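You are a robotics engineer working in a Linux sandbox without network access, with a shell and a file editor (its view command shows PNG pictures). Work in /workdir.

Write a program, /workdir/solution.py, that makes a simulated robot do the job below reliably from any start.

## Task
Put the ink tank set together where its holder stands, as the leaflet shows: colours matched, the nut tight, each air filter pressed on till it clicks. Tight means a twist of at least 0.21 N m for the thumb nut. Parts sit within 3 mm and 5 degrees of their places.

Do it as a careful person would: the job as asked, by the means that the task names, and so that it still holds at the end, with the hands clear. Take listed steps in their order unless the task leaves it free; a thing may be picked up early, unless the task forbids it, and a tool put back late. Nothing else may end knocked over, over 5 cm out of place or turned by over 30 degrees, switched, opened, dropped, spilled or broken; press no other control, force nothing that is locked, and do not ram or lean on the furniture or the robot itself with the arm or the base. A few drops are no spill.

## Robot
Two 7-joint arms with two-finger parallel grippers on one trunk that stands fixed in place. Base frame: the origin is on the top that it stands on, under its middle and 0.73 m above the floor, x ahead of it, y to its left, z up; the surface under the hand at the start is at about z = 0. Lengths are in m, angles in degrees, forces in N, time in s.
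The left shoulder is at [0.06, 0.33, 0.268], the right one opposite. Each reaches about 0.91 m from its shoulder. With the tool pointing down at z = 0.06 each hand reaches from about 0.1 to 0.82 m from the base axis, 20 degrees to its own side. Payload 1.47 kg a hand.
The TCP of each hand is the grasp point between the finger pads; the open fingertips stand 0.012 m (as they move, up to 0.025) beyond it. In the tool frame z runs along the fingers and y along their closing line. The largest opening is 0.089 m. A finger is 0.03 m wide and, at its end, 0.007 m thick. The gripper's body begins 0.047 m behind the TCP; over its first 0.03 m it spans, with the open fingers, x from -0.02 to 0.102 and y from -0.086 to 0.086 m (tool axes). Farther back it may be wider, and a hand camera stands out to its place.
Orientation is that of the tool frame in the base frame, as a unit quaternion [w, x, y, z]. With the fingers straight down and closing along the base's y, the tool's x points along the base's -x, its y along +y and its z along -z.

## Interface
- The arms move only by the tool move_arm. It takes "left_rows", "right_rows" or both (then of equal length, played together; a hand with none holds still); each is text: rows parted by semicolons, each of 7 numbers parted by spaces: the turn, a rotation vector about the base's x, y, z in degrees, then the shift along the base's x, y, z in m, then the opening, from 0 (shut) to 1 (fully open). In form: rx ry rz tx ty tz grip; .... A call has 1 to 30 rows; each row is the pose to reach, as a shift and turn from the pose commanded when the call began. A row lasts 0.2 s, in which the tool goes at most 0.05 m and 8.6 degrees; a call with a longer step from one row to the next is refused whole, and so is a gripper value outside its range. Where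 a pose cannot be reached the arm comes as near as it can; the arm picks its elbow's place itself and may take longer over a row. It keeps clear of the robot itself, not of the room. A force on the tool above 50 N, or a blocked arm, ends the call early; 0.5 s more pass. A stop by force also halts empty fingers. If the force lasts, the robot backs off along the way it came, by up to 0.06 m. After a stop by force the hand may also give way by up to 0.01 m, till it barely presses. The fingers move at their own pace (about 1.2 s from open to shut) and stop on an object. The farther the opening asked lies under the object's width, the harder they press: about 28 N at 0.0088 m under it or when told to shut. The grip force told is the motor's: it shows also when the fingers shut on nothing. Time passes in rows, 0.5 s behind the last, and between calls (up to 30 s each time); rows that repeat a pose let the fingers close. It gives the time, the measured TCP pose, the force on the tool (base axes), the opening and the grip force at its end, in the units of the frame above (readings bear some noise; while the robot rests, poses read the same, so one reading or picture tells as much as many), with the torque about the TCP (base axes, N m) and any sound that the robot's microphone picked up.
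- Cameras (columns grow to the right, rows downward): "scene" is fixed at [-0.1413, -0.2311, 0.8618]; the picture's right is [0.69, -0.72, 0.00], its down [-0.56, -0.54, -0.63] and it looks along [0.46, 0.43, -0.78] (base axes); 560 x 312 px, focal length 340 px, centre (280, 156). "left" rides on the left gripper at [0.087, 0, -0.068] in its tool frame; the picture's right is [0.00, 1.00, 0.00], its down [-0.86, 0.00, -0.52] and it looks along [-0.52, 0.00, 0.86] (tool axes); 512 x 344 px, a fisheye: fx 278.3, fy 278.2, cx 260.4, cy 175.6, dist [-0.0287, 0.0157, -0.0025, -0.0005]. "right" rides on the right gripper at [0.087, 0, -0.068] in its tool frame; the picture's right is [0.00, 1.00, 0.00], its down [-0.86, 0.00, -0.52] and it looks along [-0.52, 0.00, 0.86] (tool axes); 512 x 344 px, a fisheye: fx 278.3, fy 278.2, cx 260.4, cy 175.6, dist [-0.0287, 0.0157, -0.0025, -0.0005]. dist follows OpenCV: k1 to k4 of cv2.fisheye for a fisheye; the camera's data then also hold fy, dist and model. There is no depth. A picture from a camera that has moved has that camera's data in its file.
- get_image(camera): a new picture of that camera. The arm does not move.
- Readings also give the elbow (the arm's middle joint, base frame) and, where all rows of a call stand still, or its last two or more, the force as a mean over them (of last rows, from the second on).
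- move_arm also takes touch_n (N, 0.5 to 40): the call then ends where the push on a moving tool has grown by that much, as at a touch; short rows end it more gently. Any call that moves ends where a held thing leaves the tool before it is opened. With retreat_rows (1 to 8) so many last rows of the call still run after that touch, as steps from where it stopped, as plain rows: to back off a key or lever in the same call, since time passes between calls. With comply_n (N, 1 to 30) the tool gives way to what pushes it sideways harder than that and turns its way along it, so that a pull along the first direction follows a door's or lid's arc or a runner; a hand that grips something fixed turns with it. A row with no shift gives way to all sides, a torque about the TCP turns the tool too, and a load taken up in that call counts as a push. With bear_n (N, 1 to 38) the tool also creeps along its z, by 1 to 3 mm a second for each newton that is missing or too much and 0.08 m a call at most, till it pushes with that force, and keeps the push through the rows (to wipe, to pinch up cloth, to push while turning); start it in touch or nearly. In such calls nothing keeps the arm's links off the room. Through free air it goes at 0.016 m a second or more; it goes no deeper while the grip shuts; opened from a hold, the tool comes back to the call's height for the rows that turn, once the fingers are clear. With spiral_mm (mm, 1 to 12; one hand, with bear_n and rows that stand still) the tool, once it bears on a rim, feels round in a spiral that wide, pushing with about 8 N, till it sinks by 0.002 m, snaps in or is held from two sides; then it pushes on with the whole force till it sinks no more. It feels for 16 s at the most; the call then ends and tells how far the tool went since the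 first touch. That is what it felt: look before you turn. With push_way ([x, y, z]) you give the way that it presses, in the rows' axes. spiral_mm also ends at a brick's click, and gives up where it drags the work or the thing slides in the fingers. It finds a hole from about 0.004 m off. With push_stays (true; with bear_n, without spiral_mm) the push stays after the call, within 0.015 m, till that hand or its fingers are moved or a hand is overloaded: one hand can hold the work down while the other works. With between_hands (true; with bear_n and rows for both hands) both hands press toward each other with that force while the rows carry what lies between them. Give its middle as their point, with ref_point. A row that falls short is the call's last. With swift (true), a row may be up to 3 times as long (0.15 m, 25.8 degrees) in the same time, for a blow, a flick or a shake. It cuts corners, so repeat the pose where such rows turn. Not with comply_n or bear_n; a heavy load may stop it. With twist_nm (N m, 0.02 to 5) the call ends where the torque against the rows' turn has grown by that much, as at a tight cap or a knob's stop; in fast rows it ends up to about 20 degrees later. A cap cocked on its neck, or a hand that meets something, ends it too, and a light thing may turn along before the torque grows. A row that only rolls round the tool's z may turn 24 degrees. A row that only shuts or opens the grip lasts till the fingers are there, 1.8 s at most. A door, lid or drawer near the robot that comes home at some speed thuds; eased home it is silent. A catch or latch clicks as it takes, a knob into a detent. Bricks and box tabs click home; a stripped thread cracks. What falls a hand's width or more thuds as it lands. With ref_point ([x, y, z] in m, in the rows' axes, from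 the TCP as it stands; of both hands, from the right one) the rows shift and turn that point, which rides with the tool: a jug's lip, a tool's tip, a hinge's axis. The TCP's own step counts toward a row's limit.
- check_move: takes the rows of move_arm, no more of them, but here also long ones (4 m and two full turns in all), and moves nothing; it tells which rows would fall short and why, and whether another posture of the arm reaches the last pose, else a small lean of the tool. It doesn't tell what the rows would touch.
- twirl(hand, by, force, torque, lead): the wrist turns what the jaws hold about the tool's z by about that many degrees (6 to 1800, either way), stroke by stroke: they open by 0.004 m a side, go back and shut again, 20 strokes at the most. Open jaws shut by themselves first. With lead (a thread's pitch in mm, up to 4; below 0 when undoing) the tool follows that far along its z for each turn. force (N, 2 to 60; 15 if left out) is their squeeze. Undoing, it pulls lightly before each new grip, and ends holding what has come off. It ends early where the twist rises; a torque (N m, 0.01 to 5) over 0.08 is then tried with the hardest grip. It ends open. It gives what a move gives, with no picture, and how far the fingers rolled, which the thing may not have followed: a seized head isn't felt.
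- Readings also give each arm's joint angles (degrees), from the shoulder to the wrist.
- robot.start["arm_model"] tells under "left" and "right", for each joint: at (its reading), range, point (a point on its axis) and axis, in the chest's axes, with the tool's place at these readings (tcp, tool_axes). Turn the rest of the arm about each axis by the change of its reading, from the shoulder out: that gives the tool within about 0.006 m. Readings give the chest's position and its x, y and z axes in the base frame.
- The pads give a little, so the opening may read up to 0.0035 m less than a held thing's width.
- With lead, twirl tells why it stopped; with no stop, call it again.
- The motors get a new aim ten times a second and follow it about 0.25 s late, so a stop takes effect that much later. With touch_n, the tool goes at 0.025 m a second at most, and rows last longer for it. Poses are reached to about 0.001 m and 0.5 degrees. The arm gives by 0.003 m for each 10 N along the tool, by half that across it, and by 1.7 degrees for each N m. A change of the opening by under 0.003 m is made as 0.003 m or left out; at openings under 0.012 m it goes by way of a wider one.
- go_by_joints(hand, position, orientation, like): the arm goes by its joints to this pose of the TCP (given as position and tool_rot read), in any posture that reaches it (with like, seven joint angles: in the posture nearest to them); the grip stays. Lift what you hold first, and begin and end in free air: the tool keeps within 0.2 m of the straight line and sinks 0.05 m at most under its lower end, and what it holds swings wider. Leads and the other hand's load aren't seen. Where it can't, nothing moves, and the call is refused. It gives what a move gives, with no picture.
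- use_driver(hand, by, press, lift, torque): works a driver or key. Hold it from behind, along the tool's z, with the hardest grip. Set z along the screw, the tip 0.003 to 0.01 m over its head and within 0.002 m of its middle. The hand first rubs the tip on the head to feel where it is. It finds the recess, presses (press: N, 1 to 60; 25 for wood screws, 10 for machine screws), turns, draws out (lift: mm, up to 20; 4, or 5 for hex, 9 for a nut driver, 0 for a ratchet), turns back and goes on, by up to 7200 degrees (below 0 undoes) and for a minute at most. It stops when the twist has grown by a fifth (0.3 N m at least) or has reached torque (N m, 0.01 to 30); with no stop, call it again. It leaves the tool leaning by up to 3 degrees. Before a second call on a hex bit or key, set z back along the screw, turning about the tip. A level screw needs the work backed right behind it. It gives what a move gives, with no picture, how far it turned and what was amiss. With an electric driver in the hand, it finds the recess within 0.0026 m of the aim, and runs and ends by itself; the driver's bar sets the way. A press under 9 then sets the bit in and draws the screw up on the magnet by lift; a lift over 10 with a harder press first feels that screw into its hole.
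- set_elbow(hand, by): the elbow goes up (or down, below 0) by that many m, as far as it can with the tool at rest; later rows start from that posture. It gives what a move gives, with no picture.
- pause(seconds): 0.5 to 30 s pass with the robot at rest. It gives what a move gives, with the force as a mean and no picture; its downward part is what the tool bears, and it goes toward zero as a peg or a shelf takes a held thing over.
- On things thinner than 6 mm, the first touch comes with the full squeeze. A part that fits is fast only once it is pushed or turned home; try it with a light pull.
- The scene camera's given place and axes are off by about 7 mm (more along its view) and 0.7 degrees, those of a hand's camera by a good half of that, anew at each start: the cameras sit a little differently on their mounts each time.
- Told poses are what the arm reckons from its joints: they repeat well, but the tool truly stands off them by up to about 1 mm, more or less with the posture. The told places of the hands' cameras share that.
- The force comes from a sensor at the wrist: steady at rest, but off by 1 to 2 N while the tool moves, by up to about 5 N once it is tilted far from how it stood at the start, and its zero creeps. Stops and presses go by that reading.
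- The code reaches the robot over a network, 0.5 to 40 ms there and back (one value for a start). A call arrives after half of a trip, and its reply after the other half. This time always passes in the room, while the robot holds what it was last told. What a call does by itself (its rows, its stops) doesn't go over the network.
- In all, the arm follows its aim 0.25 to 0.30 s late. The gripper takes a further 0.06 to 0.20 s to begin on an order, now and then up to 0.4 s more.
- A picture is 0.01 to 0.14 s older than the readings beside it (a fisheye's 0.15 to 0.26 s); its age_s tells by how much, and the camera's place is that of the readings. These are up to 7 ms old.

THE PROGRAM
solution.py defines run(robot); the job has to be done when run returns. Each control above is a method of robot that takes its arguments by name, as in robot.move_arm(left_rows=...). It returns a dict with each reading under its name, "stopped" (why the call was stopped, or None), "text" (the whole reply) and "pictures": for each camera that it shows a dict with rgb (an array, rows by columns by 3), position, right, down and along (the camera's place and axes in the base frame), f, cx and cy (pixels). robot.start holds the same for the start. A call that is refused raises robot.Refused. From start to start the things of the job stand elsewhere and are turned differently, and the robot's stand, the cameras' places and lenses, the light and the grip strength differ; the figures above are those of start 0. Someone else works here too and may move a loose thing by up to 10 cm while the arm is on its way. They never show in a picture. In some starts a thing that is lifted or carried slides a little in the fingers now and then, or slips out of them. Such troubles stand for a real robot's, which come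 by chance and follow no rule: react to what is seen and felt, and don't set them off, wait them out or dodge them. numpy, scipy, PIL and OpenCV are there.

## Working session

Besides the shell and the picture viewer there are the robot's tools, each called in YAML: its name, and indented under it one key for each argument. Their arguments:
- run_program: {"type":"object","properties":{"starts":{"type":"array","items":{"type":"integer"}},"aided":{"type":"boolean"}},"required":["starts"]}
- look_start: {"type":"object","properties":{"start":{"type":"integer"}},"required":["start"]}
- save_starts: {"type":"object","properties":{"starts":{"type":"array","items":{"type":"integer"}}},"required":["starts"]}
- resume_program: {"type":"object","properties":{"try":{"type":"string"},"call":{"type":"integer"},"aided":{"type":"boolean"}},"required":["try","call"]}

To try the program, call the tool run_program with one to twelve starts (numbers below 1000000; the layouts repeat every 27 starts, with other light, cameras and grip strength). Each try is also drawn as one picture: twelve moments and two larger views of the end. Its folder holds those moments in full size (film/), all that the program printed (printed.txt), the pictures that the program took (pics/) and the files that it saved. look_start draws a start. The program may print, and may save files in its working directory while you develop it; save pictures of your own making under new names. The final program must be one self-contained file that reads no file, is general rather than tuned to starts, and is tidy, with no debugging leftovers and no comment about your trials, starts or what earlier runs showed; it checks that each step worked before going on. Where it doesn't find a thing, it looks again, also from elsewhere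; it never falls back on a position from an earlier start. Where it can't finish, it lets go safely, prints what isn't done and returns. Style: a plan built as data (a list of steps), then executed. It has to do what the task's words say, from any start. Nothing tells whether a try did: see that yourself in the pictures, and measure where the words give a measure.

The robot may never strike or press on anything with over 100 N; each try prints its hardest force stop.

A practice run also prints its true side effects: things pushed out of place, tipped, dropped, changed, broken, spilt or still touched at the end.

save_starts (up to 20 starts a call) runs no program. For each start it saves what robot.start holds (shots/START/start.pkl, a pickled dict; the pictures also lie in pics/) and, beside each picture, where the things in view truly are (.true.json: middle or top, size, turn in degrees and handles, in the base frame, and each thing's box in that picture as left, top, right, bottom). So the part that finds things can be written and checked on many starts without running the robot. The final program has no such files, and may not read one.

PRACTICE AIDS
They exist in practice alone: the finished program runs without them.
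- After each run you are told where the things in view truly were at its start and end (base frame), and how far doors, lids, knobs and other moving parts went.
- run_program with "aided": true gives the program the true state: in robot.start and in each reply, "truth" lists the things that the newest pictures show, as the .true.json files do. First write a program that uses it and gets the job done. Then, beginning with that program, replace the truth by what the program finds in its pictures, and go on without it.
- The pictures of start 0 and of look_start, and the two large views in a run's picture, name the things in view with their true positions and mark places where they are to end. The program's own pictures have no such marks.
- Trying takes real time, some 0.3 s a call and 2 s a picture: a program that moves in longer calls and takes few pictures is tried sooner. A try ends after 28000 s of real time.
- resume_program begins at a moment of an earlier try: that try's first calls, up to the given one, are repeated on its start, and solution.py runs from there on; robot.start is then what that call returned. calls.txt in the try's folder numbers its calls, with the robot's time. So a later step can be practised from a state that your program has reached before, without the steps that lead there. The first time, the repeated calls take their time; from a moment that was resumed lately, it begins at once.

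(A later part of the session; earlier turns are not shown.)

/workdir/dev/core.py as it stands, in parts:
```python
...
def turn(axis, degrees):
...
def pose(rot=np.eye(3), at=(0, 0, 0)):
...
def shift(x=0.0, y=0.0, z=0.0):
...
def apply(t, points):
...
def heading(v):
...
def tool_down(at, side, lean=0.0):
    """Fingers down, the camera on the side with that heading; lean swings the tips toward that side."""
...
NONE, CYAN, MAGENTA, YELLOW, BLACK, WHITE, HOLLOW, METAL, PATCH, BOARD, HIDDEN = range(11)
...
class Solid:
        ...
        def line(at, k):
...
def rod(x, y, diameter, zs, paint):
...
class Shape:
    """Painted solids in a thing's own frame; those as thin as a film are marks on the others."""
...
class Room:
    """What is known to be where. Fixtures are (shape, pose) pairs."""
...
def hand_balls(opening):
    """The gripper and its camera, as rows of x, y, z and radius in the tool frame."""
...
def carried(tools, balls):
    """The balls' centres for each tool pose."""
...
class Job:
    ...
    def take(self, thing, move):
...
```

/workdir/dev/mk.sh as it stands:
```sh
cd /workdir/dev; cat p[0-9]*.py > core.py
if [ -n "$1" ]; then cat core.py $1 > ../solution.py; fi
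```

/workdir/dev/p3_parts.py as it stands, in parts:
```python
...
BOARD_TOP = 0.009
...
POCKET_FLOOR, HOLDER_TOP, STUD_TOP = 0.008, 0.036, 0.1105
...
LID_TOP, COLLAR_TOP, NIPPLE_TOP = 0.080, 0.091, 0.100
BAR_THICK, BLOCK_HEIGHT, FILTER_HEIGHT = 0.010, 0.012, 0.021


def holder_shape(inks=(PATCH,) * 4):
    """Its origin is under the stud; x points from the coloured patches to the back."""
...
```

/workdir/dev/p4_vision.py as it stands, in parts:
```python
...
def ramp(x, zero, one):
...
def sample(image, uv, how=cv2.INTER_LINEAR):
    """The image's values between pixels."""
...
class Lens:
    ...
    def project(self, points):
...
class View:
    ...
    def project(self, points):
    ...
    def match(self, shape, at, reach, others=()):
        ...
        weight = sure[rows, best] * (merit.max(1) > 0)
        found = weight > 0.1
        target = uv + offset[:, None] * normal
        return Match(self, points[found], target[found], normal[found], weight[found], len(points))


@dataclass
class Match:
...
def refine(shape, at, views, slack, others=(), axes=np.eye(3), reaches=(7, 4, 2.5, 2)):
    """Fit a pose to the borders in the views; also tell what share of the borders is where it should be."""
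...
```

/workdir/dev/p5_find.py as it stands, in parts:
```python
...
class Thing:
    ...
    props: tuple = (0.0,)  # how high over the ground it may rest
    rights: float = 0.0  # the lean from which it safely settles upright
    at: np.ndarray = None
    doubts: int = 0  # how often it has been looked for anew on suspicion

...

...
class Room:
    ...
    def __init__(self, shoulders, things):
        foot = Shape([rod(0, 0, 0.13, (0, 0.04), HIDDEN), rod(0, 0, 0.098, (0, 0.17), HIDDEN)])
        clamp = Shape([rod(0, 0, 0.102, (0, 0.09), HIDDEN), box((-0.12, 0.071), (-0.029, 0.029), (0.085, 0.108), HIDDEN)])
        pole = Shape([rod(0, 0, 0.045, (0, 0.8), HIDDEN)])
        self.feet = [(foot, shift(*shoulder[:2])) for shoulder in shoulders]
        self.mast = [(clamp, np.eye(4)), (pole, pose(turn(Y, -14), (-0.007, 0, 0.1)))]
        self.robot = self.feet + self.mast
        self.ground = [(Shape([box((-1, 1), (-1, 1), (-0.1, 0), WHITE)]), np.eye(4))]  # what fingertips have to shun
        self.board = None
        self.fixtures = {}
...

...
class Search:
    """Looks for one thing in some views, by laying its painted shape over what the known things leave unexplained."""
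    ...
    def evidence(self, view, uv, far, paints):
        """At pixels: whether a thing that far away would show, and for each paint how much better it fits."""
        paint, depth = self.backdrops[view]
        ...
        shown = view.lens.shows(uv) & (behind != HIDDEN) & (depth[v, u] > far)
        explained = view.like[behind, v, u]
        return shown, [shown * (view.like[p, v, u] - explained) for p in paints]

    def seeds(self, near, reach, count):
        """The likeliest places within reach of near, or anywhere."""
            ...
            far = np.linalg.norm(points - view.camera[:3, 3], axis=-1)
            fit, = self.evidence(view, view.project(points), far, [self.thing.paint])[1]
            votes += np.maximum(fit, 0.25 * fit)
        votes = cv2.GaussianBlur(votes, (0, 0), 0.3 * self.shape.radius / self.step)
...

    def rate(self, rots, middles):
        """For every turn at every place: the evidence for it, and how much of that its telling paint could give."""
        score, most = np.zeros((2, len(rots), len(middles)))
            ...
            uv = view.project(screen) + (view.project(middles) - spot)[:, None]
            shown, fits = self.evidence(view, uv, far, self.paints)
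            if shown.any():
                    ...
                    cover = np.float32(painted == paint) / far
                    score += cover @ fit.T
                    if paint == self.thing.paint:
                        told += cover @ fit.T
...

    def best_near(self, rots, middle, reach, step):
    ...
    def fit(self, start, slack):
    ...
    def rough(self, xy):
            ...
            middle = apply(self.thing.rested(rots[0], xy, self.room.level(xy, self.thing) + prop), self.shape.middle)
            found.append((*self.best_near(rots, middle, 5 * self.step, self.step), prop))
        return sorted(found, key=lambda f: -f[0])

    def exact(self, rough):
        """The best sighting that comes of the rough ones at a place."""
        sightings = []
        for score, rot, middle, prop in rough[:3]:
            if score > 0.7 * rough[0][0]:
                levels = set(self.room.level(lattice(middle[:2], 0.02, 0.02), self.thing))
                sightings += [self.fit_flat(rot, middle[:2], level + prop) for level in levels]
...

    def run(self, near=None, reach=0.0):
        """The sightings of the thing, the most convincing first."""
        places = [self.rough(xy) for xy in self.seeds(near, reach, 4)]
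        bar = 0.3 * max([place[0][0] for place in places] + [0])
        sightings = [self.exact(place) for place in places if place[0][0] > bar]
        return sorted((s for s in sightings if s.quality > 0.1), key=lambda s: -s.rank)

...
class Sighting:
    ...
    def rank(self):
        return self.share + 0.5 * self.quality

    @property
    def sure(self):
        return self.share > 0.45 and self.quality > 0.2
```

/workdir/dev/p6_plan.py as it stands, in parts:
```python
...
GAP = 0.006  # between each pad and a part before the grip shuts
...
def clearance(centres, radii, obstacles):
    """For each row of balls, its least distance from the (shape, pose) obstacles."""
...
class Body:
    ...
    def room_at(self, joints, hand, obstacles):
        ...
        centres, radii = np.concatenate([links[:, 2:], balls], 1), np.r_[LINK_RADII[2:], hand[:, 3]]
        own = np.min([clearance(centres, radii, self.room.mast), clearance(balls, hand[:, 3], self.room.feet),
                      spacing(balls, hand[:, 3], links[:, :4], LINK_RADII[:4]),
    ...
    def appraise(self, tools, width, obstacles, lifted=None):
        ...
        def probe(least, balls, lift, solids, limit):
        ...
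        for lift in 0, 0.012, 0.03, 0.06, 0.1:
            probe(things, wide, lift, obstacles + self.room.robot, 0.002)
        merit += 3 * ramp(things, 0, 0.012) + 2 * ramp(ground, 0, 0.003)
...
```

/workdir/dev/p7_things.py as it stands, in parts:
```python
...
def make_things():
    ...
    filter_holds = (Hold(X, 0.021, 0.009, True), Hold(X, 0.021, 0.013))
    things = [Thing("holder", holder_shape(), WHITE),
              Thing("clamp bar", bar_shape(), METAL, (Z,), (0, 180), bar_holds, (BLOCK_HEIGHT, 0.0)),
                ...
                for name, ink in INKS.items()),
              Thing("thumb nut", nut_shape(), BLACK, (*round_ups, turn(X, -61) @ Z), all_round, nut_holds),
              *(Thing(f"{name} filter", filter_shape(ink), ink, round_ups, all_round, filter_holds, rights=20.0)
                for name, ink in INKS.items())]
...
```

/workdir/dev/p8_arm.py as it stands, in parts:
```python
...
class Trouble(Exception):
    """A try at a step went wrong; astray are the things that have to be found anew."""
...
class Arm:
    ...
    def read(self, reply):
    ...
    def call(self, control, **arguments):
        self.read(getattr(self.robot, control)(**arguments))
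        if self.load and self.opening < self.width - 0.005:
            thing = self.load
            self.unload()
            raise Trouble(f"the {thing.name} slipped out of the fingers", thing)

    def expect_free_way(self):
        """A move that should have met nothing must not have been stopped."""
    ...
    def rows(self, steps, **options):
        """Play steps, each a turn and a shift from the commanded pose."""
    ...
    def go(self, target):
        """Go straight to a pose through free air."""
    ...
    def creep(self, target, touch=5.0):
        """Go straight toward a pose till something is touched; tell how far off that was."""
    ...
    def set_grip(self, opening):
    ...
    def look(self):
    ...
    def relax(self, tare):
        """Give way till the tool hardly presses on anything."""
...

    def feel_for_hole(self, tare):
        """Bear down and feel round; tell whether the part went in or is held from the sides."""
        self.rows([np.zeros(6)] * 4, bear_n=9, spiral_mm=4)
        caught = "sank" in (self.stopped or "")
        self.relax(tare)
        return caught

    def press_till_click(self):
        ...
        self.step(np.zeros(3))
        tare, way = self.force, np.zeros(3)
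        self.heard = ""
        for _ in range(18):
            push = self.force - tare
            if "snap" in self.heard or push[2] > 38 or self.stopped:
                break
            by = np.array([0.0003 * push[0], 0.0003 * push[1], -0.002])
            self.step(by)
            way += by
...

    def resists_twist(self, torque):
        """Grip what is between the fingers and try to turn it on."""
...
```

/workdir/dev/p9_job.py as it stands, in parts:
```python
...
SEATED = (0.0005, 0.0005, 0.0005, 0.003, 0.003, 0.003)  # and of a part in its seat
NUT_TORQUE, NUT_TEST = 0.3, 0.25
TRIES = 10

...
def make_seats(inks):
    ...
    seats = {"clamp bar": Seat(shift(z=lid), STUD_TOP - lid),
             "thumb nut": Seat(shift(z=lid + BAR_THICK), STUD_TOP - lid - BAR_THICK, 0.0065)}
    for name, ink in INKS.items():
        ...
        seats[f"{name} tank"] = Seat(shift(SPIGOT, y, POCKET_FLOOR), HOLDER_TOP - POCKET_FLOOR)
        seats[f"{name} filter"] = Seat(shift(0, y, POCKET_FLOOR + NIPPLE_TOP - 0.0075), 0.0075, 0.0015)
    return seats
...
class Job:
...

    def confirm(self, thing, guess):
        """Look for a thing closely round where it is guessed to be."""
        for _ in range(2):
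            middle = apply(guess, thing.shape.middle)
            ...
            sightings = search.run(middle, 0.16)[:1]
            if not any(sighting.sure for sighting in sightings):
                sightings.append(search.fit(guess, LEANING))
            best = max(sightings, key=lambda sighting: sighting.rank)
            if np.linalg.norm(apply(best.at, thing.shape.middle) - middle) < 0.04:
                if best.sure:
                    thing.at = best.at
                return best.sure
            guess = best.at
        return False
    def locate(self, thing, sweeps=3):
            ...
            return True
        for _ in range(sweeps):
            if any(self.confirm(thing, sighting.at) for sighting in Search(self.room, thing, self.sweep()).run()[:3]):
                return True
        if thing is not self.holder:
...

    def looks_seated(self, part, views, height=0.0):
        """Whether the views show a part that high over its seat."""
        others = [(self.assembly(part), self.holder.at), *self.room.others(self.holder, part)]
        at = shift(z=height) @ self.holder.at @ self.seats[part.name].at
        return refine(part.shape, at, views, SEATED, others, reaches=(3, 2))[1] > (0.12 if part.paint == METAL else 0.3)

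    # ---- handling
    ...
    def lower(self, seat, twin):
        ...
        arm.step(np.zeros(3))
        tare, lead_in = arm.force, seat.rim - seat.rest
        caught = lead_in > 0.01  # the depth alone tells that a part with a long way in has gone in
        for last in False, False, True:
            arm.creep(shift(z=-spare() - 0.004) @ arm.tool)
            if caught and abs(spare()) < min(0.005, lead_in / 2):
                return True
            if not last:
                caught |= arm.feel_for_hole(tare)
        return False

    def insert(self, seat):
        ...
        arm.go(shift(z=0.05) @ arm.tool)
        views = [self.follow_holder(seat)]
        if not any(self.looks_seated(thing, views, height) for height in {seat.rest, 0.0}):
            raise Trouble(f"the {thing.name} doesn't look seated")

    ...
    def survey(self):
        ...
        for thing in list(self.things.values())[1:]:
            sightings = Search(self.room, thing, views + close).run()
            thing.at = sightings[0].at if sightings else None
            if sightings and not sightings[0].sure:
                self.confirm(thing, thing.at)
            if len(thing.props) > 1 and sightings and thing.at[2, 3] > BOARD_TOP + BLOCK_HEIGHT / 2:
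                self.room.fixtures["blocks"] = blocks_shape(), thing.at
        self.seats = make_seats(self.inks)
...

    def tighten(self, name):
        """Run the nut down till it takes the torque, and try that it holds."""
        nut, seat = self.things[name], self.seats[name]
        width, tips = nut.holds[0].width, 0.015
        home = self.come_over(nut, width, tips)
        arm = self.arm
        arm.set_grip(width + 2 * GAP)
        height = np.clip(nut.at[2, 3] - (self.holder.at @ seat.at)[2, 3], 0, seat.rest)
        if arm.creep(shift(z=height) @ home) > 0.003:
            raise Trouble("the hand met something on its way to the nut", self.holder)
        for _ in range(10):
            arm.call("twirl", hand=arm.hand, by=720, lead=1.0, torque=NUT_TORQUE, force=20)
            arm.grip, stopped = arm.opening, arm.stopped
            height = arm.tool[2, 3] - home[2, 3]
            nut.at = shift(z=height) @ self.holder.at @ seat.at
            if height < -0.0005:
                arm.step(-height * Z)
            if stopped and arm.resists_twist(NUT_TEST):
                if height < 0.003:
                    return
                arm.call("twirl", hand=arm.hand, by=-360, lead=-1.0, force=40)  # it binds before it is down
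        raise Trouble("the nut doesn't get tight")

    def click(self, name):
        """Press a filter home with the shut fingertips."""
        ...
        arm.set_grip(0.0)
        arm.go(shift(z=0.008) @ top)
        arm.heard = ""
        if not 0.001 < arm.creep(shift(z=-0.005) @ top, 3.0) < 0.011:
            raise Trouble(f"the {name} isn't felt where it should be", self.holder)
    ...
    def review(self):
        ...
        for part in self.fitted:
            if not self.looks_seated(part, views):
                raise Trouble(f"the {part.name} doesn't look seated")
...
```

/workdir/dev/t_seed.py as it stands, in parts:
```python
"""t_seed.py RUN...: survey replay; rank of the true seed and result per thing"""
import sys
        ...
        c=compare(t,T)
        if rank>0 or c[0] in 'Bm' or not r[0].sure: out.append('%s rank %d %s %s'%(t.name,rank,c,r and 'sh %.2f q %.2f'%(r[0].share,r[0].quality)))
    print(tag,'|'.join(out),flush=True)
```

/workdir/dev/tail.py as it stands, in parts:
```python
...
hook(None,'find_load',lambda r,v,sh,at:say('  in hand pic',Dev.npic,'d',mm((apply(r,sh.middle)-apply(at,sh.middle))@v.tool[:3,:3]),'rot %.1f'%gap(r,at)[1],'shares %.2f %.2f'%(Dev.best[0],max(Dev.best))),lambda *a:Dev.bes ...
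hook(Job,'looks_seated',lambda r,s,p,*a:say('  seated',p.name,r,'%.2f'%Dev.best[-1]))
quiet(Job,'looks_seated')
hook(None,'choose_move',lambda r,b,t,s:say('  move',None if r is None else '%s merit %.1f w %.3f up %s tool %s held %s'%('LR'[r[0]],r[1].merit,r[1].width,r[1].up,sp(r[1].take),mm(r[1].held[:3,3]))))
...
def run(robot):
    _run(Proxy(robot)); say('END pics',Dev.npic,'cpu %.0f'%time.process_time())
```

```bash
cd /workdir/dev; cp -r . /tmp/dev_backup_$(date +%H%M) 2>/dev/null; python - <<'E'
def sub(f,*pairs):
    s=open(f).read()
    for a,b in zip(pairs[::2],pairs[1::2]):
        assert s.count(a)==1,(f,a,s.count(a))
        s=s.replace(a,b)
    open(f,'w').write(s)
sub('p4_vision.py','''        found = weight > 0.1
        target = uv + offset[:, None] * normal
        return Match(self, points[found], target[found], normal[found], weight[found], len(points))''',
'''        found = weight > 0.1
        target = uv + offset[:, None] * normal
        white_on_white = (before + after == WHITE + NONE) & (before * after == 0)
        white_on_white &= sample(self.like[WHITE], line[:, [0, -1]]).min(1) > 0.5
        return Match(self, points[found], target[found], normal[found], weight[found], (found | ~white_on_white).sum())''')
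sub('p5_find.py',
'''    rights: float = 0.0  # the lean from which it safely settles upright
''','''    rights: float = 0.0  # the lean from which it safely settles upright
    plain: float = 0.45  # the rank from which a sighting of it is beyond doubt
''',
'''        foot = Shape([rod(0, 0, 0.13, (0, 0.04), HIDDEN), rod(0, 0, 0.098, (0, 0.17), HIDDEN)])
''','''        foot = Shape([rod(0, 0, 0.13, (0, 0.04), HIDDEN), rod(0, 0, 0.098, (0, 0.17), HIDDEN)])
        zone = Shape([rod(0, 0, width, (0, top), HIDDEN) for width, top in ((0.152, 0.06), (0.144, 0.12), (0.13, 0.17))])
''',
'''        self.feet = [(foot, shift(*shoulder[:2])) for shoulder in shoulders]
        self.mast = [(clamp, np.eye(4)), (pole, pose(turn(Y, -14), (-0.007, 0, 0.1)))]
        self.robot = self.feet + self.mast
''','''        self.mast = [(clamp, np.eye(4)), (pole, pose(turn(Y, -14), (-0.007, 0, 0.1)))]
        self.robot = [(foot, shift(*shoulder[:2])) for shoulder in shoulders] + self.mast
        self.barred = [(zone, shift(*shoulder[:2])) for shoulder in shoulders]  # where the robot lets no hand go
''',
'''        """At pixels: whether a thing that far away would show, and for each paint how much better it fits."""''',
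'''        """At pixels: whether a thing that far away would show, how well the backdrop fits, and how well each paint."""''',
'''        explained = view.like[behind, v, u]
        return shown, [shown * (view.like[p, v, u] - explained) for p in paints]''',
'''        return shown, shown * view.like[behind, v, u], [shown * view.like[p, v, u] for p in paints]''',
'''            fit, = self.evidence(view, view.project(points), far, [self.thing.paint])[1]
            votes += np.maximum(fit, 0.25 * fit)''',
'''            shown, explained, (fit,) = self.evidence(view, view.project(points), far, [self.thing.paint])
            votes += np.maximum(fit - explained, 0.25 * (fit - explained))''',
'''        """For every turn at every place: the evidence for it, and how much of that its telling paint could give."""''',
'''        """For every turn at every place: the evidence for it, and how much of its telling paint does and should show."""''',
'''            shown, fits = self.evidence(view, uv, far, self.paints)''','''            shown, explained, fits = self.evidence(view, uv, far, self.paints)''',
'''                    score += cover @ fit.T
''','''                    score += cover @ (fit - explained).T
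''',
'''        for score, rot, middle, prop in rough[:3]:
            if score > 0.7 * rough[0][0]:
                levels''','''        for score, rot, middle, prop in rough[:4]:
            if score > (0.7 if any(s.rank > 0.6 for s in sightings) else 0.4) * rough[0][0]:
                levels''',
'''        places = [self.rough(xy) for xy in self.seeds(near, reach, 4)]
        bar = 0.3 * max([place[0][0] for place in places] + [0])
        sightings = [self.exact(place) for place in places if place[0][0] > bar]
        return sorted((s for s in sightings if s.quality > 0.1), key=lambda s: -s.rank)''',
'''        sightings, bar = [], 0.0
        for xy in self.seeds(near, reach, 8):
            rough = self.rough(xy)
            bar = max(bar, 0.2 * rough[0][0])
            if rough[0][0] > bar:
                sightings.append(self.exact(rough))
                if sightings[-1].rank > self.thing.plain + 0.15:
                    break
        return sorted((s for s in sightings if s.rank > 0.15), key=lambda s: -s.rank)''',
'''        return self.share + 0.5 * self.quality

    @property
    def sure(self):
        return self.share > 0.45 and self.quality > 0.2
''','''        return self.share * ramp(self.quality, 0.1, 0.4)
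''')
sub('p6_plan.py',"clearance(balls, hand[:, 3], self.room.feet)","clearance(balls, hand[:, 3], self.room.barred)",
"probe(things, wide, lift, obstacles + self.room.robot, 0.002)","probe(things, wide, lift, obstacles + self.room.barred + self.room.mast, 0.002)")
sub('p7_things.py','Thing("holder", holder_shape(), WHITE)','Thing("holder", holder_shape(), WHITE, plain=0.35)',
"all_round, nut_holds)","all_round, nut_holds, plain=0.58)","filter_holds, rights=20.0)","filter_holds, rights=20.0, plain=0.58)")
sub('p8_arm.py','''        self.read(getattr(self.robot, control)(**arguments))
''','''        reply = getattr(self.robot, control)(**arguments)
        self.read(reply)
''','''            raise Trouble(f"the {thing.name} slipped out of the fingers", thing)
''','''            raise Trouble(f"the {thing.name} slipped out of the fingers", thing)
        return reply
''',
'''    def feel_for_hole(self, tare):
        """Bear down and feel round; tell whether the part went in or is held from the sides."""
        self.rows([np.zeros(6)] * 4, bear_n=9, spiral_mm=4)
        caught = "sank" in (self.stopped or "")
        self.relax(tare)
        return caught
''','''    def feel_for_hole(self, reach_mm, tare):
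        self.rows([np.zeros(6)] * 4, bear_n=9, spiral_mm=reach_mm)
        self.relax(tare)
''',
'''        tare, way = self.force, np.zeros(3)
        self.heard = ""
        for _ in range(18):
            push = self.force - tare
            if "snap" in self.heard or push[2] > 38 or self.stopped:
                break
            by = np.array([0.0003 * push[0], 0.0003 * push[1], -0.002])
''','''        tare, start, way = self.force, self.tool[:3, 3], np.zeros(3)
        self.heard = ""
        for _ in range(20):
            push = self.force - tare
            if "snap" in self.heard or push[2] > 40 or self.stopped:
                break
            by = np.r_[(0.0003 * push + 0.4 * (start - self.tool[:3, 3]))[:2], -0.002]
''',
'''    def resists_twist(self, torque):''','''    def twirl(self, turns):
        """Screw what is between the fingers on or off; tell how many turns that came to."""
        options = {"torque": NUT_TORQUE, "force": 20} if turns > 0 else {"force": 40}
        reply = self.call("twirl", hand=self.hand, by=360 * turns, lead=math.copysign(1000 * PITCH, turns), **options)
        self.grip = self.opening
        return reply["fingers rolled"] / 360

    def resists_twist(self, torque):''')
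sub('p3_parts.py','''BAR_THICK, BLOCK_HEIGHT, FILTER_HEIGHT = 0.010, 0.012, 0.021
''','''BAR_THICK, BLOCK_HEIGHT, FILTER_HEIGHT = 0.010, 0.012, 0.021
PITCH = 0.001
NUT_TORQUE, NUT_TEST = 0.3, 0.25  # what the nut is tightened with, and what it then has to stand
''')
s=open('p9_job.py').read()
a=s.index('    def tighten('); b=s.index('    def click(')
s=s[:a]+'''    def tighten(self, name):
        """Run the nut down till it takes the torque, and try that it holds; where it binds on the way, back it off."""
        nut, seat = self.things[name], self.seats[name]
        width = nut.holds[0].width
        height = np.clip(nut.at[2, 3] - (self.holder.at @ seat.at)[2, 3], 0, seat.rest)
        for backing in (), (-1,), (-2,):
            home, arm = self.come_over(nut, width, 0.014)[:3, 3], self.arm
            arm.set_grip(width + 2 * GAP)
            for turns in *backing, *[2] * 6:
                if arm.creep(tool_down(home + height * Z, heading(arm.tool[:3, 0]))) > 0.003:
                    raise Trouble("the hand met something on its way to the nut", self.holder)
                height = max(0.0, height - PITCH * arm.twirl(turns))
                nut.at = shift(z=height) @ self.holder.at @ seat.at
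                if turns > 0 and arm.stopped and arm.resists_twist(NUT_TEST):
                    break
            else:
                raise Trouble("the nut doesn't get tight")
            arm.go(shift(z=0.05) @ arm.tool)
            if height < 0.001 or self.seen_height(nut, [self.follow_holder(seat)], 0.0, 0.004) == 0:
                return
        raise Trouble("the nut binds before it is down")

'''+s[b:]
open('p9_job.py','w').write(s)
sub('p9_job.py','NUT_TORQUE, NUT_TEST = 0.3, 0.25\n','',
'''Seat(shift(z=lid + BAR_THICK), STUD_TOP - lid - BAR_THICK, 0.0065)''','''Seat(shift(z=lid + BAR_THICK), 0.011, 0.0056)''',
'''NIPPLE_TOP - 0.0075), 0.0075, 0.0015)''','''NIPPLE_TOP - 0.0087), 0.0068, 0.0013)''',
'''            if not any(sighting.sure for sighting in sightings):
''','''            if not any(sighting.rank > thing.plain for sighting in sightings):
''',
'''                if best.sure:
                    thing.at = best.at
                return best.sure
''','''                if best.rank > thing.plain:
                    thing.at = best.at
                return best.rank > thing.plain
''',
'''    def looks_seated(self, part, views, height=0.0):
        """Whether the views show a part that high over its seat."""
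        others = [(self.assembly(part), self.holder.at), *self.room.others(self.holder, part)]
        at = shift(z=height) @ self.holder.at @ self.seats[part.name].at
        return refine(part.shape, at, views, SEATED, others, reaches=(3, 2))[1] > (0.12 if part.paint == METAL else 0.3)
''','''    def seen_height(self, part, views, *heights):
        """At which of these heights over its seat the views show a part, or None."""
        others = [(self.assembly(part), self.holder.at), *self.room.others(self.holder, part)]
        at = self.holder.at @ self.seats[part.name].at
        share, height = max((refine(part.shape, shift(z=height) @ at, views, SEATED, others, reaches=(3, 2))[1], height)
                            for height in set(heights))
        return height if share > (0.12 if part.paint == METAL else 0.3) else None
''',
'''        tare, lead_in = arm.force, seat.rim - seat.rest
        caught = lead_in > 0.01  # the depth alone tells that a part with a long way in has gone in
        for last in False, False, True:
            arm.creep(shift(z=-spare() - 0.004) @ arm.tool)
            if caught and abs(spare()) < min(0.005, lead_in / 2):
                return True
            if not last:
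                caught |= arm.feel_for_hole(tare)
        return False
''','''        tare, slack = arm.force, min(0.006, (seat.rim - seat.rest) / 2)
        for reach_mm in 2, 4, None:
            arm.creep(shift(z=-spare() - 0.004) @ arm.tool)
            if abs(spare()) > slack:
                arm.look()  # it may only have slid in the fingers
            if abs(spare()) < slack:
                return True
            if reach_mm and spare() > 0:
                arm.feel_for_hole(reach_mm, tare)
        return False
''',
'''        views = [self.follow_holder(seat)]
        if not any(self.looks_seated(thing, views, height) for height in {seat.rest, 0.0}):
''','''        if self.seen_height(thing, [self.follow_holder(seat)], seat.rest, 0.0) is None:
''',
'''            sightings = Search(self.room, thing, views + close).run()
            thing.at = sightings[0].at if sightings else None
            if sightings and not sightings[0].sure:
                self.confirm(thing, thing.at)
            if len(thing.props) > 1 and sightings and thing.at[2, 3] > BOARD_TOP + BLOCK_HEIGHT / 2:
''','''            thing.at, sightings = None, Search(self.room, thing, views + close).run()
            if sightings and sightings[0].rank > thing.plain:
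                thing.at = sightings[0].at
            elif not any(self.confirm(thing, sighting.at) for sighting in sightings[:3]):
                self.locate(thing, 1)
            if len(thing.props) > 1 and thing.at is not None and thing.at[2, 3] > BOARD_TOP + BLOCK_HEIGHT / 2:
''',
'''        arm.go(shift(z=0.008) @ top)
''','''        arm.go(shift(z=0.01) @ top)
''',
'''if not 0.001 < arm.creep(shift(z=-0.005) @ top, 3.0) < 0.011:''','''if not 0.001 < arm.creep(shift(z=-0.004) @ top, 3.0) < 0.011:''',
'''            if not self.looks_seated(part, views):''','''            if self.seen_height(part, views, 0.0) is None:''')
sub('tail.py',"hook(Job,'looks_seated',lambda r,s,p,*a:say('  seated',p.name,r,'%.2f'%Dev.best[-1]))\nquiet(Job,'looks_seated')",
"hook(Job,'seen_height',lambda r,s,p,*a:say('  seated',p.name,r,np.round(Dev.best,2)),lambda *a:Dev.best.clear())\nquiet(Job,'seen_height')",
"'cpu %.0f'%time.process_time())","'cpu %.0f'%time.process_time(),'MB',__import__('resource').getrusage(0).ru_maxrss//1024)")
sub('t_seed.py',"not r[0].sure","r[0].rank<t.plain+.1")
E
sh mk.sh tail.py; export OMP_NUM_THREADS=1 OPENBLAS_NUM_THREADS=1; time (cat /tmp/tags | xargs -P2 -n8 python t_seed.py 2>&1 | cut -c1-400)
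```

```text
012_start0 black filter rank 1 d[1.3, 1.5, -0.5] tilt 0(+0) yaw+0 sh 0.96 q 0.69
013_start35 cyan filter rank 0 BAD d[-1.2, -0.7, 2.8] tilt 0(+0) yaw+0 sh 0.70 q 0.70|yellow filter rank 0 d[-0.9, -0.2, -0.5] tilt 0(+0) yaw+0 sh 0.55 q 0.55
012_start3 black filter rank 1 d[1.0, -0.1, -0.5] tilt 0(+0) yaw+0 sh 0.99 q 0.83
012_start9 clamp bar rank 1 d[-0.6, -0.1, -0.7] tilt 0(+0) yaw-0 sh 0.79 q 0.99|yellow filter rank 0 d[-0.4, 0.7, -0.5] tilt 0(+0) yaw+0 sh 0.66 q 0.57|black filter rank 1 d[-0.1, -0.9, -0.5] tilt 0(+0) yaw+0 sh 0.96 q 0.86
013_start38 black tank rank 0 BAD d[0.7, 2.6, -0.3] tilt 90(-0) yaw+0 sh 0.84 q 0.90|black filter rank 5 d[-0.2, -0.1, -0.5] tilt 0(+0) yaw+0 sh 0.97 q 0.63
013_start28 black filter rank 1 d[-0.3, -0.2, -0.5] tilt 0(+0) yaw+0 sh 0.93 q 0.53
013_start40 
013_start29 cyan filter rank 0 d[0.4, -0.0, -0.5] tilt 0(+0) yaw+0 sh 0.66 q 0.47|yellow filter rank 0 d[-0.1, -0.4, -0.5] tilt 0(+0) yaw+0 sh 0.62 q 0.57|black filter rank 2 d[0.1, -0.0, -0.5] tilt 0(+0) yaw+0 sh 0.96 q 0.78
013_start41 black filter rank 3 d[-0.8, -1.4, -0.5] tilt 0(+0) yaw+0 sh 0.83 q 0.73
013_start31 cyan filter rank 0 BAD d[-1.1, 3.6, 0.5] tilt 90(+90) yaw+0 sh 0.62 q 0.75|black filter rank 1 d[-0.3, -0.0, -0.5] tilt 0(+0) yaw+0 sh 0.98 q 0.86
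013_start42 thumb nut rank 0 BAD d[-0.8, 2.6, 0.0] tilt 0(+0) yaw+0 sh 0.79 q 0.89|yellow filter rank 0 d[-0.9, 1.7, -0.5] tilt 0(+0) yaw+0 sh 0.61 q 0.61|black filter rank 2 d[-2.2, 1.1, -0.5] tilt 0(+0) yaw+0 sh 0.78 q 0.58
013_start32 black tank rank 0 BAD d[-0.8, -1.2, -0.0] tilt 0(+0) yaw+179 sh 0.72 q 0.85
013_start43 black filter rank 1 d[-0.3, 0.2, -0.5] tilt 0(+0) yaw+0 sh 0.97 q 0.64
013_start33 black filter rank 1 d[0.1, -0.4, -0.2] tilt 0(+0) yaw+0 sh 0.93 q 0.61
013_start44 yellow filter rank 0 d[-0.2, 0.6, -0.5] tilt 0(+0) yaw+0 sh 0.65 q 0.59|black filter rank 3 d[-0.7, 0.2, -0.5] tilt 0(+0) yaw+0 sh 0.92 q 0.50
real	2m54.809s
user	5m25.512s
sys	0m0.996s
```

```bash
cd /workdir/dev; cat > ed.py <<'E'
def sub(f,*pairs):
    s=open(f).read()
    for a,b in zip(pairs[::2],pairs[1::2]):
        assert s.count(a)==1,(f,a,s.count(a))
        s=s.replace(a,b)
    open(f,'w').write(s)
E
python - <<'E'
from ed import sub
sub('p5_find.py','''            found.append((*self.best_near(rots, middle, 5 * self.step, self.step), prop))
''','''            for half in np.array_split(rots, 2) if len(self.thing.spins) == 1 else [rots]:
                found.append((*self.best_near(half, middle, 5 * self.step, self.step), prop))
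''',"for score, rot, middle, prop in rough[:4]:","for score, rot, middle, prop in rough[:5]:",
'''    plain: float = 0.45  # the rank from which a sighting of it is beyond doubt
''','',
'''    @property
    def middle(self):
        return apply(self.at, self.shape.middle)
''','''    @property
    def plain(self):
        """The rank from which a sighting counts: small black things have many look-alikes, the holder loose parts."""
        return 0.58 if self.is_round and self.paint == BLACK else 0.35 if self.paint == WHITE else 0.45

    @property
    def middle(self):
        return apply(self.at, self.shape.middle)
''','if sightings[-1].rank > self.thing.plain + 0.15:','if sightings[-1].rank > 0.7:')
sub('p7_things.py',', plain=0.35','','nut_holds, plain=0.58','nut_holds','rights=20.0, plain=0.58','rights=20.0')
sub('p9_job.py','''    def confirm(self, thing, guess):
        """Look for a thing closely round where it is guessed to be."""
''','''    def confirm(self, thing, guess, strictness=1.0):
        """Look for a thing closely round where it is guessed to be."""
        least = strictness * thing.plain
''','if not any(sighting.rank > thing.plain for sighting in sightings):','if not any(sighting.rank > least for sighting in sightings):',
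'''                if best.rank > thing.plain:
                    thing.at = best.at
                return best.rank > thing.plain
''','''                if best.rank > least:
                    thing.at = best.at
                return best.rank > least
''','''        for _ in range(sweeps):
            if any(self.confirm(thing, sighting.at) for sighting in Search(self.room, thing, self.sweep()).run()[:3]):
''','''        for strictness in (1.0, 0.85, 0.7)[:sweeps]:
            sightings = Search(self.room, thing, self.sweep()).run()
            if any(self.confirm(thing, sighting.at, strictness) for sighting in sightings[:3]):
''')
E
sh mk.sh tail.py; export OMP_NUM_THREADS=1 OPENBLAS_NUM_THREADS=1; python t_seed.py 013_start32 013_start29; cat t_plan.py | head -60; cat tp.sh
```

```text
013_start32 
013_start29 black filter rank 2 d[0.1, -0.0, -0.5] tilt 0(+0) yaw+0 sh 0.96 q 0.78
import sys,time; sys.path.insert(0,'/workdir/dev')
from devlib import *
def seats():
    S={}
    for n,y in zip(INKS,POCKETS): S[n+' tank']=shift(SPIGOT,y,POCKET_FLOOR); S[n+' filter']=shift(0,y,0.1005)
    S['clamp bar']=shift(0,0,.088); S['thumb nut']=shift(0,0,.098); return S
ORDER=[n+' tank' for n in INKS]+['clamp bar','thumb nut']+[n+' filter' for n in INKS]
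KNOWN={(0,'black tank'):(73,Y),(4,'cyan filter'):(-177,Y),(7,'yellow filter'):(16,Y),(8,'thumb nut'):(180,Y),(11,'black tank'):(153,-X),(13,'yellow filter'):(86,Y),(14,'magenta tank'):(-126,-Y),(16,'black tank'):(132,-Y),(17,'magenta tank'):(-171,-X),(24,'black tank'):(148,Y)}
def world(s,flip=0):
    st=pickle.load(open(f'/workdir/shots/{s}/start.pkl','rb')); T=truth(s)
    th=make_things(); room=Room([(.06,.33,.268),(.06,-.33,.268)]); room.things=list(th.values())
    b=T['blue project board']; at=shift(*b['centre'][:2],0); xs,ys=np.array([-.17,.17]),np.array([-.37,.37])
    room.board=Shape([box(xs,ys,(-.01,.009),BOARD)]),at; room.ground.append((Shape([box(xs*1.012,ys*1.006,(-.1,.009),BOARD)]),at))
    room.fixtures['leaflet']=Shape([box((-0.005, 0.03), around(0, 0.56), (-0.01, 0.34), HIDDEN)]), at @ pose(turn(Y, 35), (xs[1] + 0.008, 0, 0))
    for n,t in th.items():
        tr=T.get(tname(n))
        if tr is None and n=='holder': tr=truth(0)[tname(n)]
        if tr is None: print('no truth',n); continue
        off=np.array([0.002,0,.055] if n=='holder' else [0,0,.05] if 'tank' in n else [0,0,.005] if 'bar' in n else [0,0,.014] if 'nut' in n else [0,0,.0105])
        R=turn(Z,tr['yaw']+90)
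        if tr['tilt']>150: R=upward(-Z)
        elif tr['tilt']>45:
            h,up=KNOWN.get((s,n),(tr['yaw']+flip,Y)); R=upward(up); R=turn(Z,h-heading(R[:,2]))@R
        elif tr['tilt']>5: R=turn(Y,-tr['tilt'])@R
        t.at=pose(R,tr['centre']-R@off)
    room.fixtures['blocks']=blocks_shape(),th['clamp bar'].at.copy()
    bodies=[Body(st,h,room) for h in('left','right')]
    for a,b in (bodies,bodies[::-1]): a.neighbour=b.balls(b.chain.inverse(b.parking)[0])
    return st,th,room,bodies
if __name__=='__main__':
  for a in sys.argv[1:]:
    s,flip=(int(a[:-1]),180) if a[-1]=='f' else (int(a),0)
    st,th,room,bodies=world(s,flip); S=seats(); out=[]; t0=time.time()
    for n in ORDER:
        t=th[n]
        if t.at is None: continue
        seat=th['holder'].at@S[n]
        for k in range(4):
            t1=time.time(); r=choose_move(bodies,t,seat)
            if r is None: out.append('\n   NONE %s %s'%(n,t.middle)); break
            k,m=r; B=bodies[k]
            places,costs=(t.twins(seat),0) if m.up is None else resting_places(B,t,m.up)
            mm=B.appraise(places@inv(m.held),m.width,room.obstacles(t))-costs; P=places[mm.argmax()]
            if k or m.up is not None or m.merit<7.5 or mm.max()<7:
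                out.append('\n   %s %s at %s merit %.1f/%.1f w %.3f tilt %.0f/%.0f %s t %.1f'%('LR'[k],n,t.middle.round(3),m.merit,mm.max(),m.width,180-tilt_of(m.take),180-tilt_of(P@inv(m.held)),'' if m.up is None else 'stage %s %s'%(m.up.round(1),P[:2,3].round(2)),time.time()-t1))
            t.at=P if m.up is None else t.rested(np.eye(3) if t.is_round and m.up[2]>.5 else P[:3,:3],apply(P,t.shape.middle)[:2],.009)
            if m.up is None: break
        t.at=seat
    print(a,'t %.0f'%(time.time()-t0),''.join(out),flush=True)
cd /workdir/dev; sh mk.sh; export OMP_NUM_THREADS=1 OPENBLAS_NUM_THREADS=1; (python3 t_plan.py 0 1 2 3 4 5 5f 6 6f 7 8 9 10 11 12 13 > /tmp/o1 2>&1 & python3 t_plan.py 14 15 16 17 18 18f 19 19f 20 21 22 23 23f 24 25 26 > /tmp/o2 2>&1; wait); cat /tmp/o1 /tmp/o2
```

```bash
cd /workdir/dev; python - <<'E'
from ed import sub
sub('t_plan.py',"room=Room([(.06,.33,.268),(.06,-.33,.268)]); room.things=list(th.values())","room=Room([np.array((.06,.33,.268)),np.array((.06,-.33,.268))],list(th.values()))",
"            t.at=P if","            if min(clearance(carried(m.take[None],hb),hb[:,3],room.barred)[0] for hb in [hand_balls(m.width+.012)])<.012: out.append('\\n      near base %s %.3f'%(n,min(clearance(carried(m.take[None],hb),hb[:,3],room.barred)[0] for hb in [hand_balls(m.width+.012)])))\n            t.at=P if")
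E
time sh tp.sh | cut -c1-150
```

```text
0 t 7 
   L black tank at [0.305 0.611 0.017] merit 9.8/9.2 w 0.050 tilt 30/60 stage [0. 0. 1.] [0.38 0.5 ] t 3.8
1 t 15 
   L magenta tank at [0.154 0.391 0.05 ] merit 8.3/9.5 w 0.034 tilt 50/50 stage [0. 0. 1.] [0.4 0.4] t 5.2
      near base magenta tank 0.011
   L yellow filter at [0.113 0.151 0.011] merit 9.5/9.9 w 0.021 tilt 20/20 stage [0. 0. 1.] [0.42 0.16] t 6.8
2 t 6 
   L black tank at [0.137 0.408 0.05 ] merit 9.6/9.6 w 0.034 tilt 40/40 stage [0. 0. 1.] [0.38 0.48] t 3.5
3 t 9 
   L black tank at [0.222 0.378 0.059] merit 9.8/9.9 w 0.034 tilt 20/20 stage [0. 0. 1.] [0.4 0.4] t 6.3
   L clamp bar at [ 0.232 -0.065  0.026] merit 6.6/9.0 w 0.028 tilt 0/0  t 0.2
4 t 6 
   L cyan filter at [ 0.289 -0.209  0.01 ] merit 6.9/10.0 w 0.021 tilt 18/10 stage [0. 1. 0.] [0.42 0.19] t 1.1
   L cyan filter at [0.415 0.175 0.019] merit 8.9/9.4 w 0.021 tilt 20/50 stage [ 0.  -0.3  0.9] [0.42 0.18] t 1.8
5 t 17 
   L black tank at [0.154 0.461 0.05 ] merit 9.8/9.8 w 0.050 tilt 30/30 stage [0. 0. 1.] [0.36 0.5 ] t 5.8
   L thumb nut at [0.127 0.171 0.014] merit 9.8/9.8 w 0.030 tilt 30/30 stage [0. 0. 1.] [0.42 0.18] t 8.1
   L black filter at [ 0.341 -0.217  0.01 ] merit 6.6/7.8 w 0.021 tilt 18/60 stage [ 0.  -0.3  0.9] [0.42 0.12] t 0.4
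5f t 19 
   L black tank at [0.154 0.461 0.05 ] merit 9.8/9.8 w 0.050 tilt 30/30 stage [0. 0. 1.] [0.36 0.5 ] t 5.7
   L thumb nut at [0.127 0.171 0.014] merit 9.8/9.8 w 0.030 tilt 30/30 stage [0. 0. 1.] [0.42 0.18] t 8.2
   R black filter at [ 0.341 -0.217  0.01 ] merit 8.3/8.8 w 0.021 tilt 15/70 stage [ 0.  -0.3  0.9] [ 0.44 -0.11] t 2.0
6 t 27 
   L magenta tank at [0.137 0.474 0.05 ] merit 9.8/9.8 w 0.034 tilt 30/30 stage [0. 0. 1.] [0.42 0.32] t 6.6
   L black tank at [0.189 0.366 0.059] merit 9.8/9.8 w 0.050 tilt 30/30 stage [0. 0. 1.] [0.4 0.4] t 6.5
   L thumb nut at [0.119 0.154 0.014] merit 9.8/9.9 w 0.030 tilt 20/20 stage [0. 0. 1.] [0.42 0.22] t 8.7
   L cyan filter at [ 0.279 -0.255  0.01 ] merit 8.7/9.3 w 0.021 tilt 10/60 stage [ 0.  -0.3  0.9] [ 0.36 -0.02] t 1.8
6f t 27 
   L magenta tank at [0.137 0.474 0.05 ] merit 9.8/9.8 w 0.034 tilt 30/30 stage [0. 0. 1.] [0.42 0.32] t 6.7
   L black tank at [0.189 0.366 0.059] merit 9.8/9.8 w 0.050 tilt 30/30 stage [0. 0. 1.] [0.4 0.4] t 6.6
   L thumb nut at [0.119 0.154 0.014] merit 9.8/9.9 w 0.030 tilt 20/20 stage [0. 0. 1.] [0.42 0.22] t 8.6
   L cyan filter at [ 0.279 -0.255  0.01 ] merit 8.4/9.3 w 0.021 tilt 10/60 stage [ 0.  -0.3  0.9] [ 0.36 -0.02] t 2.1
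7 t 5 
   L yellow filter at [ 0.133 -0.062  0.01 ] merit 8.9/9.4 w 0.021 tilt 20/50 stage [ 0.  -0.3  0.9] [0.42 0.12] t 2.0
8 t 7 
   L thumb nut at [ 0.166 -0.054  0.015] merit 10.0/10.0 w 0.030 tilt 10/10 stage [0. 1. 0.] [0.42 0.13] t 2.4
   L thumb nut at [0.415 0.115 0.024] merit 9.4/9.2 w 0.030 tilt 40/50 stage [0. 0. 1.] [0.42 0.12] t 2.1
9 t 6 
   L yellow filter at [ 0.175 -0.005  0.011] merit 9.1/9.6 w 0.021 tilt 40/40 stage [0. 0. 1.] [0.42 0.12] t 2.6
10 t 3 
11 t 7 
   L black tank at [0.114 0.563 0.025] merit 9.6/9.5 w 0.034 tilt 40/50 stage [0. 0. 1.] [0.36 0.5 ] t 3.6
12 t 9 
   L black tank at [0.214 0.376 0.059] merit 9.8/9.8 w 0.034 tilt 30/30 stage [0. 0. 1.] [0.4 0.4] t 6.3
13 t 15 
   L magenta tank at [0.219 0.358 0.059] merit 9.7/9.9 w 0.050 tilt 20/20 stage [0. 0. 1.] [0.41 0.36] t 7.2
   L thumb nut at [0.11  0.235 0.014] merit 7.3/8.4 w 0.030 tilt 40/50 stage [0. 1. 0.] [0.42 0.25] t 0.6
   L thumb nut at [0.415 0.235 0.024] merit 9.4/9.2 w 0.030 tilt 40/50 stage [0. 0. 1.] [0.42 0.24] t 1.9
   L yellow filter at [ 0.143 -0.036  0.01 ] merit 7.3/9.4 w 0.021 tilt 20/50 stage [ 0.  -0.3  0.9] [0.42 0.12] t 2.0
14 t 20 
   L magenta tank at [0.12  0.462 0.017] merit 9.8/9.8 w 0.050 tilt 30/30 stage [-0. -1. -0.] [0.45 0.27] t 4.6
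   L magenta tank at [0.415 0.235 0.026] merit 9.8/9.3 w 0.050 tilt 30/60 stage [0. 0. 1.] [0.45 0.5 ] t 3.2
   L black tank at [0.161 0.369 0.05 ] merit 9.6/9.6 w 0.050 tilt 40/40 stage [0. 0. 1.] [0.4 0.4] t 3.6
   L yellow filter at [0.19  0.188 0.02 ] merit 8.1/9.8 w 0.021 tilt 30/30 stage [0. 0. 1.] [0.42 0.19] t 5.3
15 t 9 
   L black tank at [0.168 0.428 0.056] merit 9.8/9.6 w 0.034 tilt 27/40 stage [0. 0. 1.] [0.36 0.5 ] t 6.5
   L thumb nut at [0.104 0.026 0.014] merit 6.7/10.0 w 0.030 tilt 0/0  t 0.3
16 t 14 
   L black tank at [0.274 0.605 0.017] merit 9.8/9.3 w 0.050 tilt 30/60 stage [0. 0. 1.] [0.37 0.5 ] t 3.5
   L thumb nut at [0.062 0.172 0.014] merit 9.8/9.8 w 0.030 tilt 30/30 stage [0. 0. 1.] [0.42 0.22] t 7.7
17 t 11 
   NONE magenta tank [0.065 0.439 0.025]
   L yellow filter at [0.096 0.194 0.011] merit 9.1/9.8 w 0.021 tilt 30/30 stage [0. 0. 1.] [0.36 0.18] t 5.5
18 t 18 
   L magenta tank at [0.124 0.47  0.017] merit 8.9/10.0 w 0.050 tilt 10/10 stage [0. 1. 0.] [0.42 0.4 ] t 4.3
   L magenta tank at [0.415 0.355 0.026] merit 9.8/9.2 w 0.050 tilt 30/60 stage [0. 0. 1.] [0.41 0.36] t 3.4
   L cyan filter at [ 0.287 -0.208  0.01 ] merit 8.1/10.0 w 0.021 tilt 15/0 stage [0. 1. 0.] [0.42 0.13] t 2.3
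   L cyan filter at [0.415 0.115 0.019] merit 8.9/9.4 w 0.021 tilt 20/50 stage [ 0.  -0.3  0.9] [0.42 0.12] t 2.1
   L yellow filter at [0.077 0.027 0.011] merit 7.9/9.8 w 0.021 tilt 30/30 stage [0. 0. 1.] [0.42 0.12] t 3.2
18f t 18 
   L magenta tank at [0.124 0.47  0.017] merit 8.7/10.0 w 0.050 tilt 10/10 stage [0. 1. 0.] [0.42 0.4 ] t 4.4
   L magenta tank at [0.415 0.355 0.026] merit 9.8/9.2 w 0.050 tilt 30/60 stage [0. 0. 1.] [0.41 0.36] t 3.4
   L cyan filter at [ 0.287 -0.208  0.01 ] merit 8.1/10.0 w 0.021 tilt 15/0 stage [0. 1. 0.] [0.42 0.13] t 1.9
   L cyan filter at [0.415 0.115 0.019] merit 8.9/9.4 w 0.021 tilt 20/50 stage [ 0.  -0.3  0.9] [0.42 0.12] t 2.0
   L yellow filter at [0.077 0.027 0.011] merit 7.9/9.8 w 0.021 tilt 30/30 stage [0. 0. 1.] [0.42 0.12] t 3.1
19 t 17 
   L magenta tank at [0.217 0.363 0.059] merit 9.7/9.9 w 0.050 tilt 20/20 stage [0. 0. 1.] [0.42 0.32] t 7.6
   L thumb nut at [0.172 0.278 0.014] merit 6.8/9.9 w 0.030 tilt 20/20 stage [0. 0. 1.] [0.42 0.28] t 3.8
   L cyan filter at [ 0.281 -0.217  0.01 ] merit 6.5/10.0 w 0.021 tilt 18/10 stage [0. 1. 0.] [0.42 0.25] t 1.1
   L cyan filter at [0.415 0.235 0.019] merit 8.9/9.4 w 0.021 tilt 20/50 stage [ 0.  -0.3  0.9] [0.41 0.24] t 1.7
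19f t 16 
   L magenta tank at [0.217 0.363 0.059] merit 9.7/9.9 w 0.050 tilt 20/20 stage [0. 0. 1.] [0.42 0.32] t 7.6
   L thumb nut at [0.172 0.278 0.014] merit 6.8/9.9 w 0.030 tilt 20/20 stage [0. 0. 1.] [0.42 0.28] t 4.1
   R cyan filter at [ 0.281 -0.217  0.01 ] merit 7.7/9.0 w 0.021 tilt 15/70 stage [ 0.  -0.3  0.9] [ 0.48 -0.17] t 1.6
20 t 11 
   L thumb nut at [0.088 0.168 0.014] merit 9.8/9.8 w 0.030 tilt 30/30 stage [0. 0. 1.] [0.42 0.19] t 7.8
21 t 8 
   L magenta tank at [0.19  0.417 0.059] merit 9.1/10.0 w 0.034 tilt 10/10 stage [0. 0. 1.] [0.4  0.38] t 5.5
22 t 12 
   L black tank at [0.151 0.389 0.05 ] merit 9.6/9.6 w 0.050 tilt 40/40 stage [0. 0. 1.] [0.37 0.47] t 3.4
   L thumb nut at [0.187 0.232 0.022] merit 8.7/9.6 w 0.030 tilt 40/40 stage [0. 0. 1.] [0.42 0.24] t 6.2
23 t 16 
   L yellow tank at [0.398 0.609 0.017] merit 9.8/9.2 w 0.050 tilt 30/60 stage [0. 0. 1.] [0.4 0.5] t 3.5
   L black tank at [0.109 0.432 0.05 ] merit 9.6/9.6 w 0.034 tilt 40/40 stage [0. 0. 1.] [0.36 0.5 ] t 6.4
   L cyan filter at [ 0.174 -0.128  0.011] merit 9.2/9.8 w 0.021 tilt 30/30 stage [0. 0. 1.] [0.42 0.24] t 2.9
23f t 16 
   L yellow tank at [0.398 0.609 0.017] merit 9.8/9.2 w 0.050 tilt 30/60 stage [0. 0. 1.] [0.4 0.5] t 3.5
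   L black tank at [0.109 0.432 0.05 ] merit 9.6/9.6 w 0.034 tilt 40/40 stage [0. 0. 1.] [0.36 0.5 ] t 6.5
   L cyan filter at [ 0.174 -0.128  0.011] merit 9.2/9.8 w 0.021 tilt 30/30 stage [0. 0. 1.] [0.42 0.24] t 2.8
24 t 13 
   L black tank at [0.118 0.481 0.017] merit 9.5/9.5 w 0.050 tilt 40/50 stage [0. 0. 1.] [0.36 0.5 ] t 3.1
   L thumb nut at [0.127 0.181 0.014] merit 9.8/9.8 w 0.030 tilt 30/30 stage [0. 0. 1.] [0.42 0.18] t 7.1
25 t 15 
   L black tank at [0.204 0.374 0.059] merit 9.8/9.8 w 0.034 tilt 30/30 stage [0. 0. 1.] [0.4 0.4] t 5.7
   L thumb nut at [0.133 0.188 0.014] merit 9.8/9.8 w 0.030 tilt 30/30 stage [0. 0. 1.] [0.42 0.19] t 7.1
26 t 8 
   L magenta tank at [0.229 0.388 0.059] merit 7.4/9.6 w 0.050 tilt 0/0  t 0.1
   L yellow filter at [0.149 0.19  0.011] merit 9.2/9.9 w 0.021 tilt 20/20 stage [0. 0. 1.] [0.42 0.19] t 5.7
real	3m43.136s
user	6m38.459s
sys	0m4.586s
```

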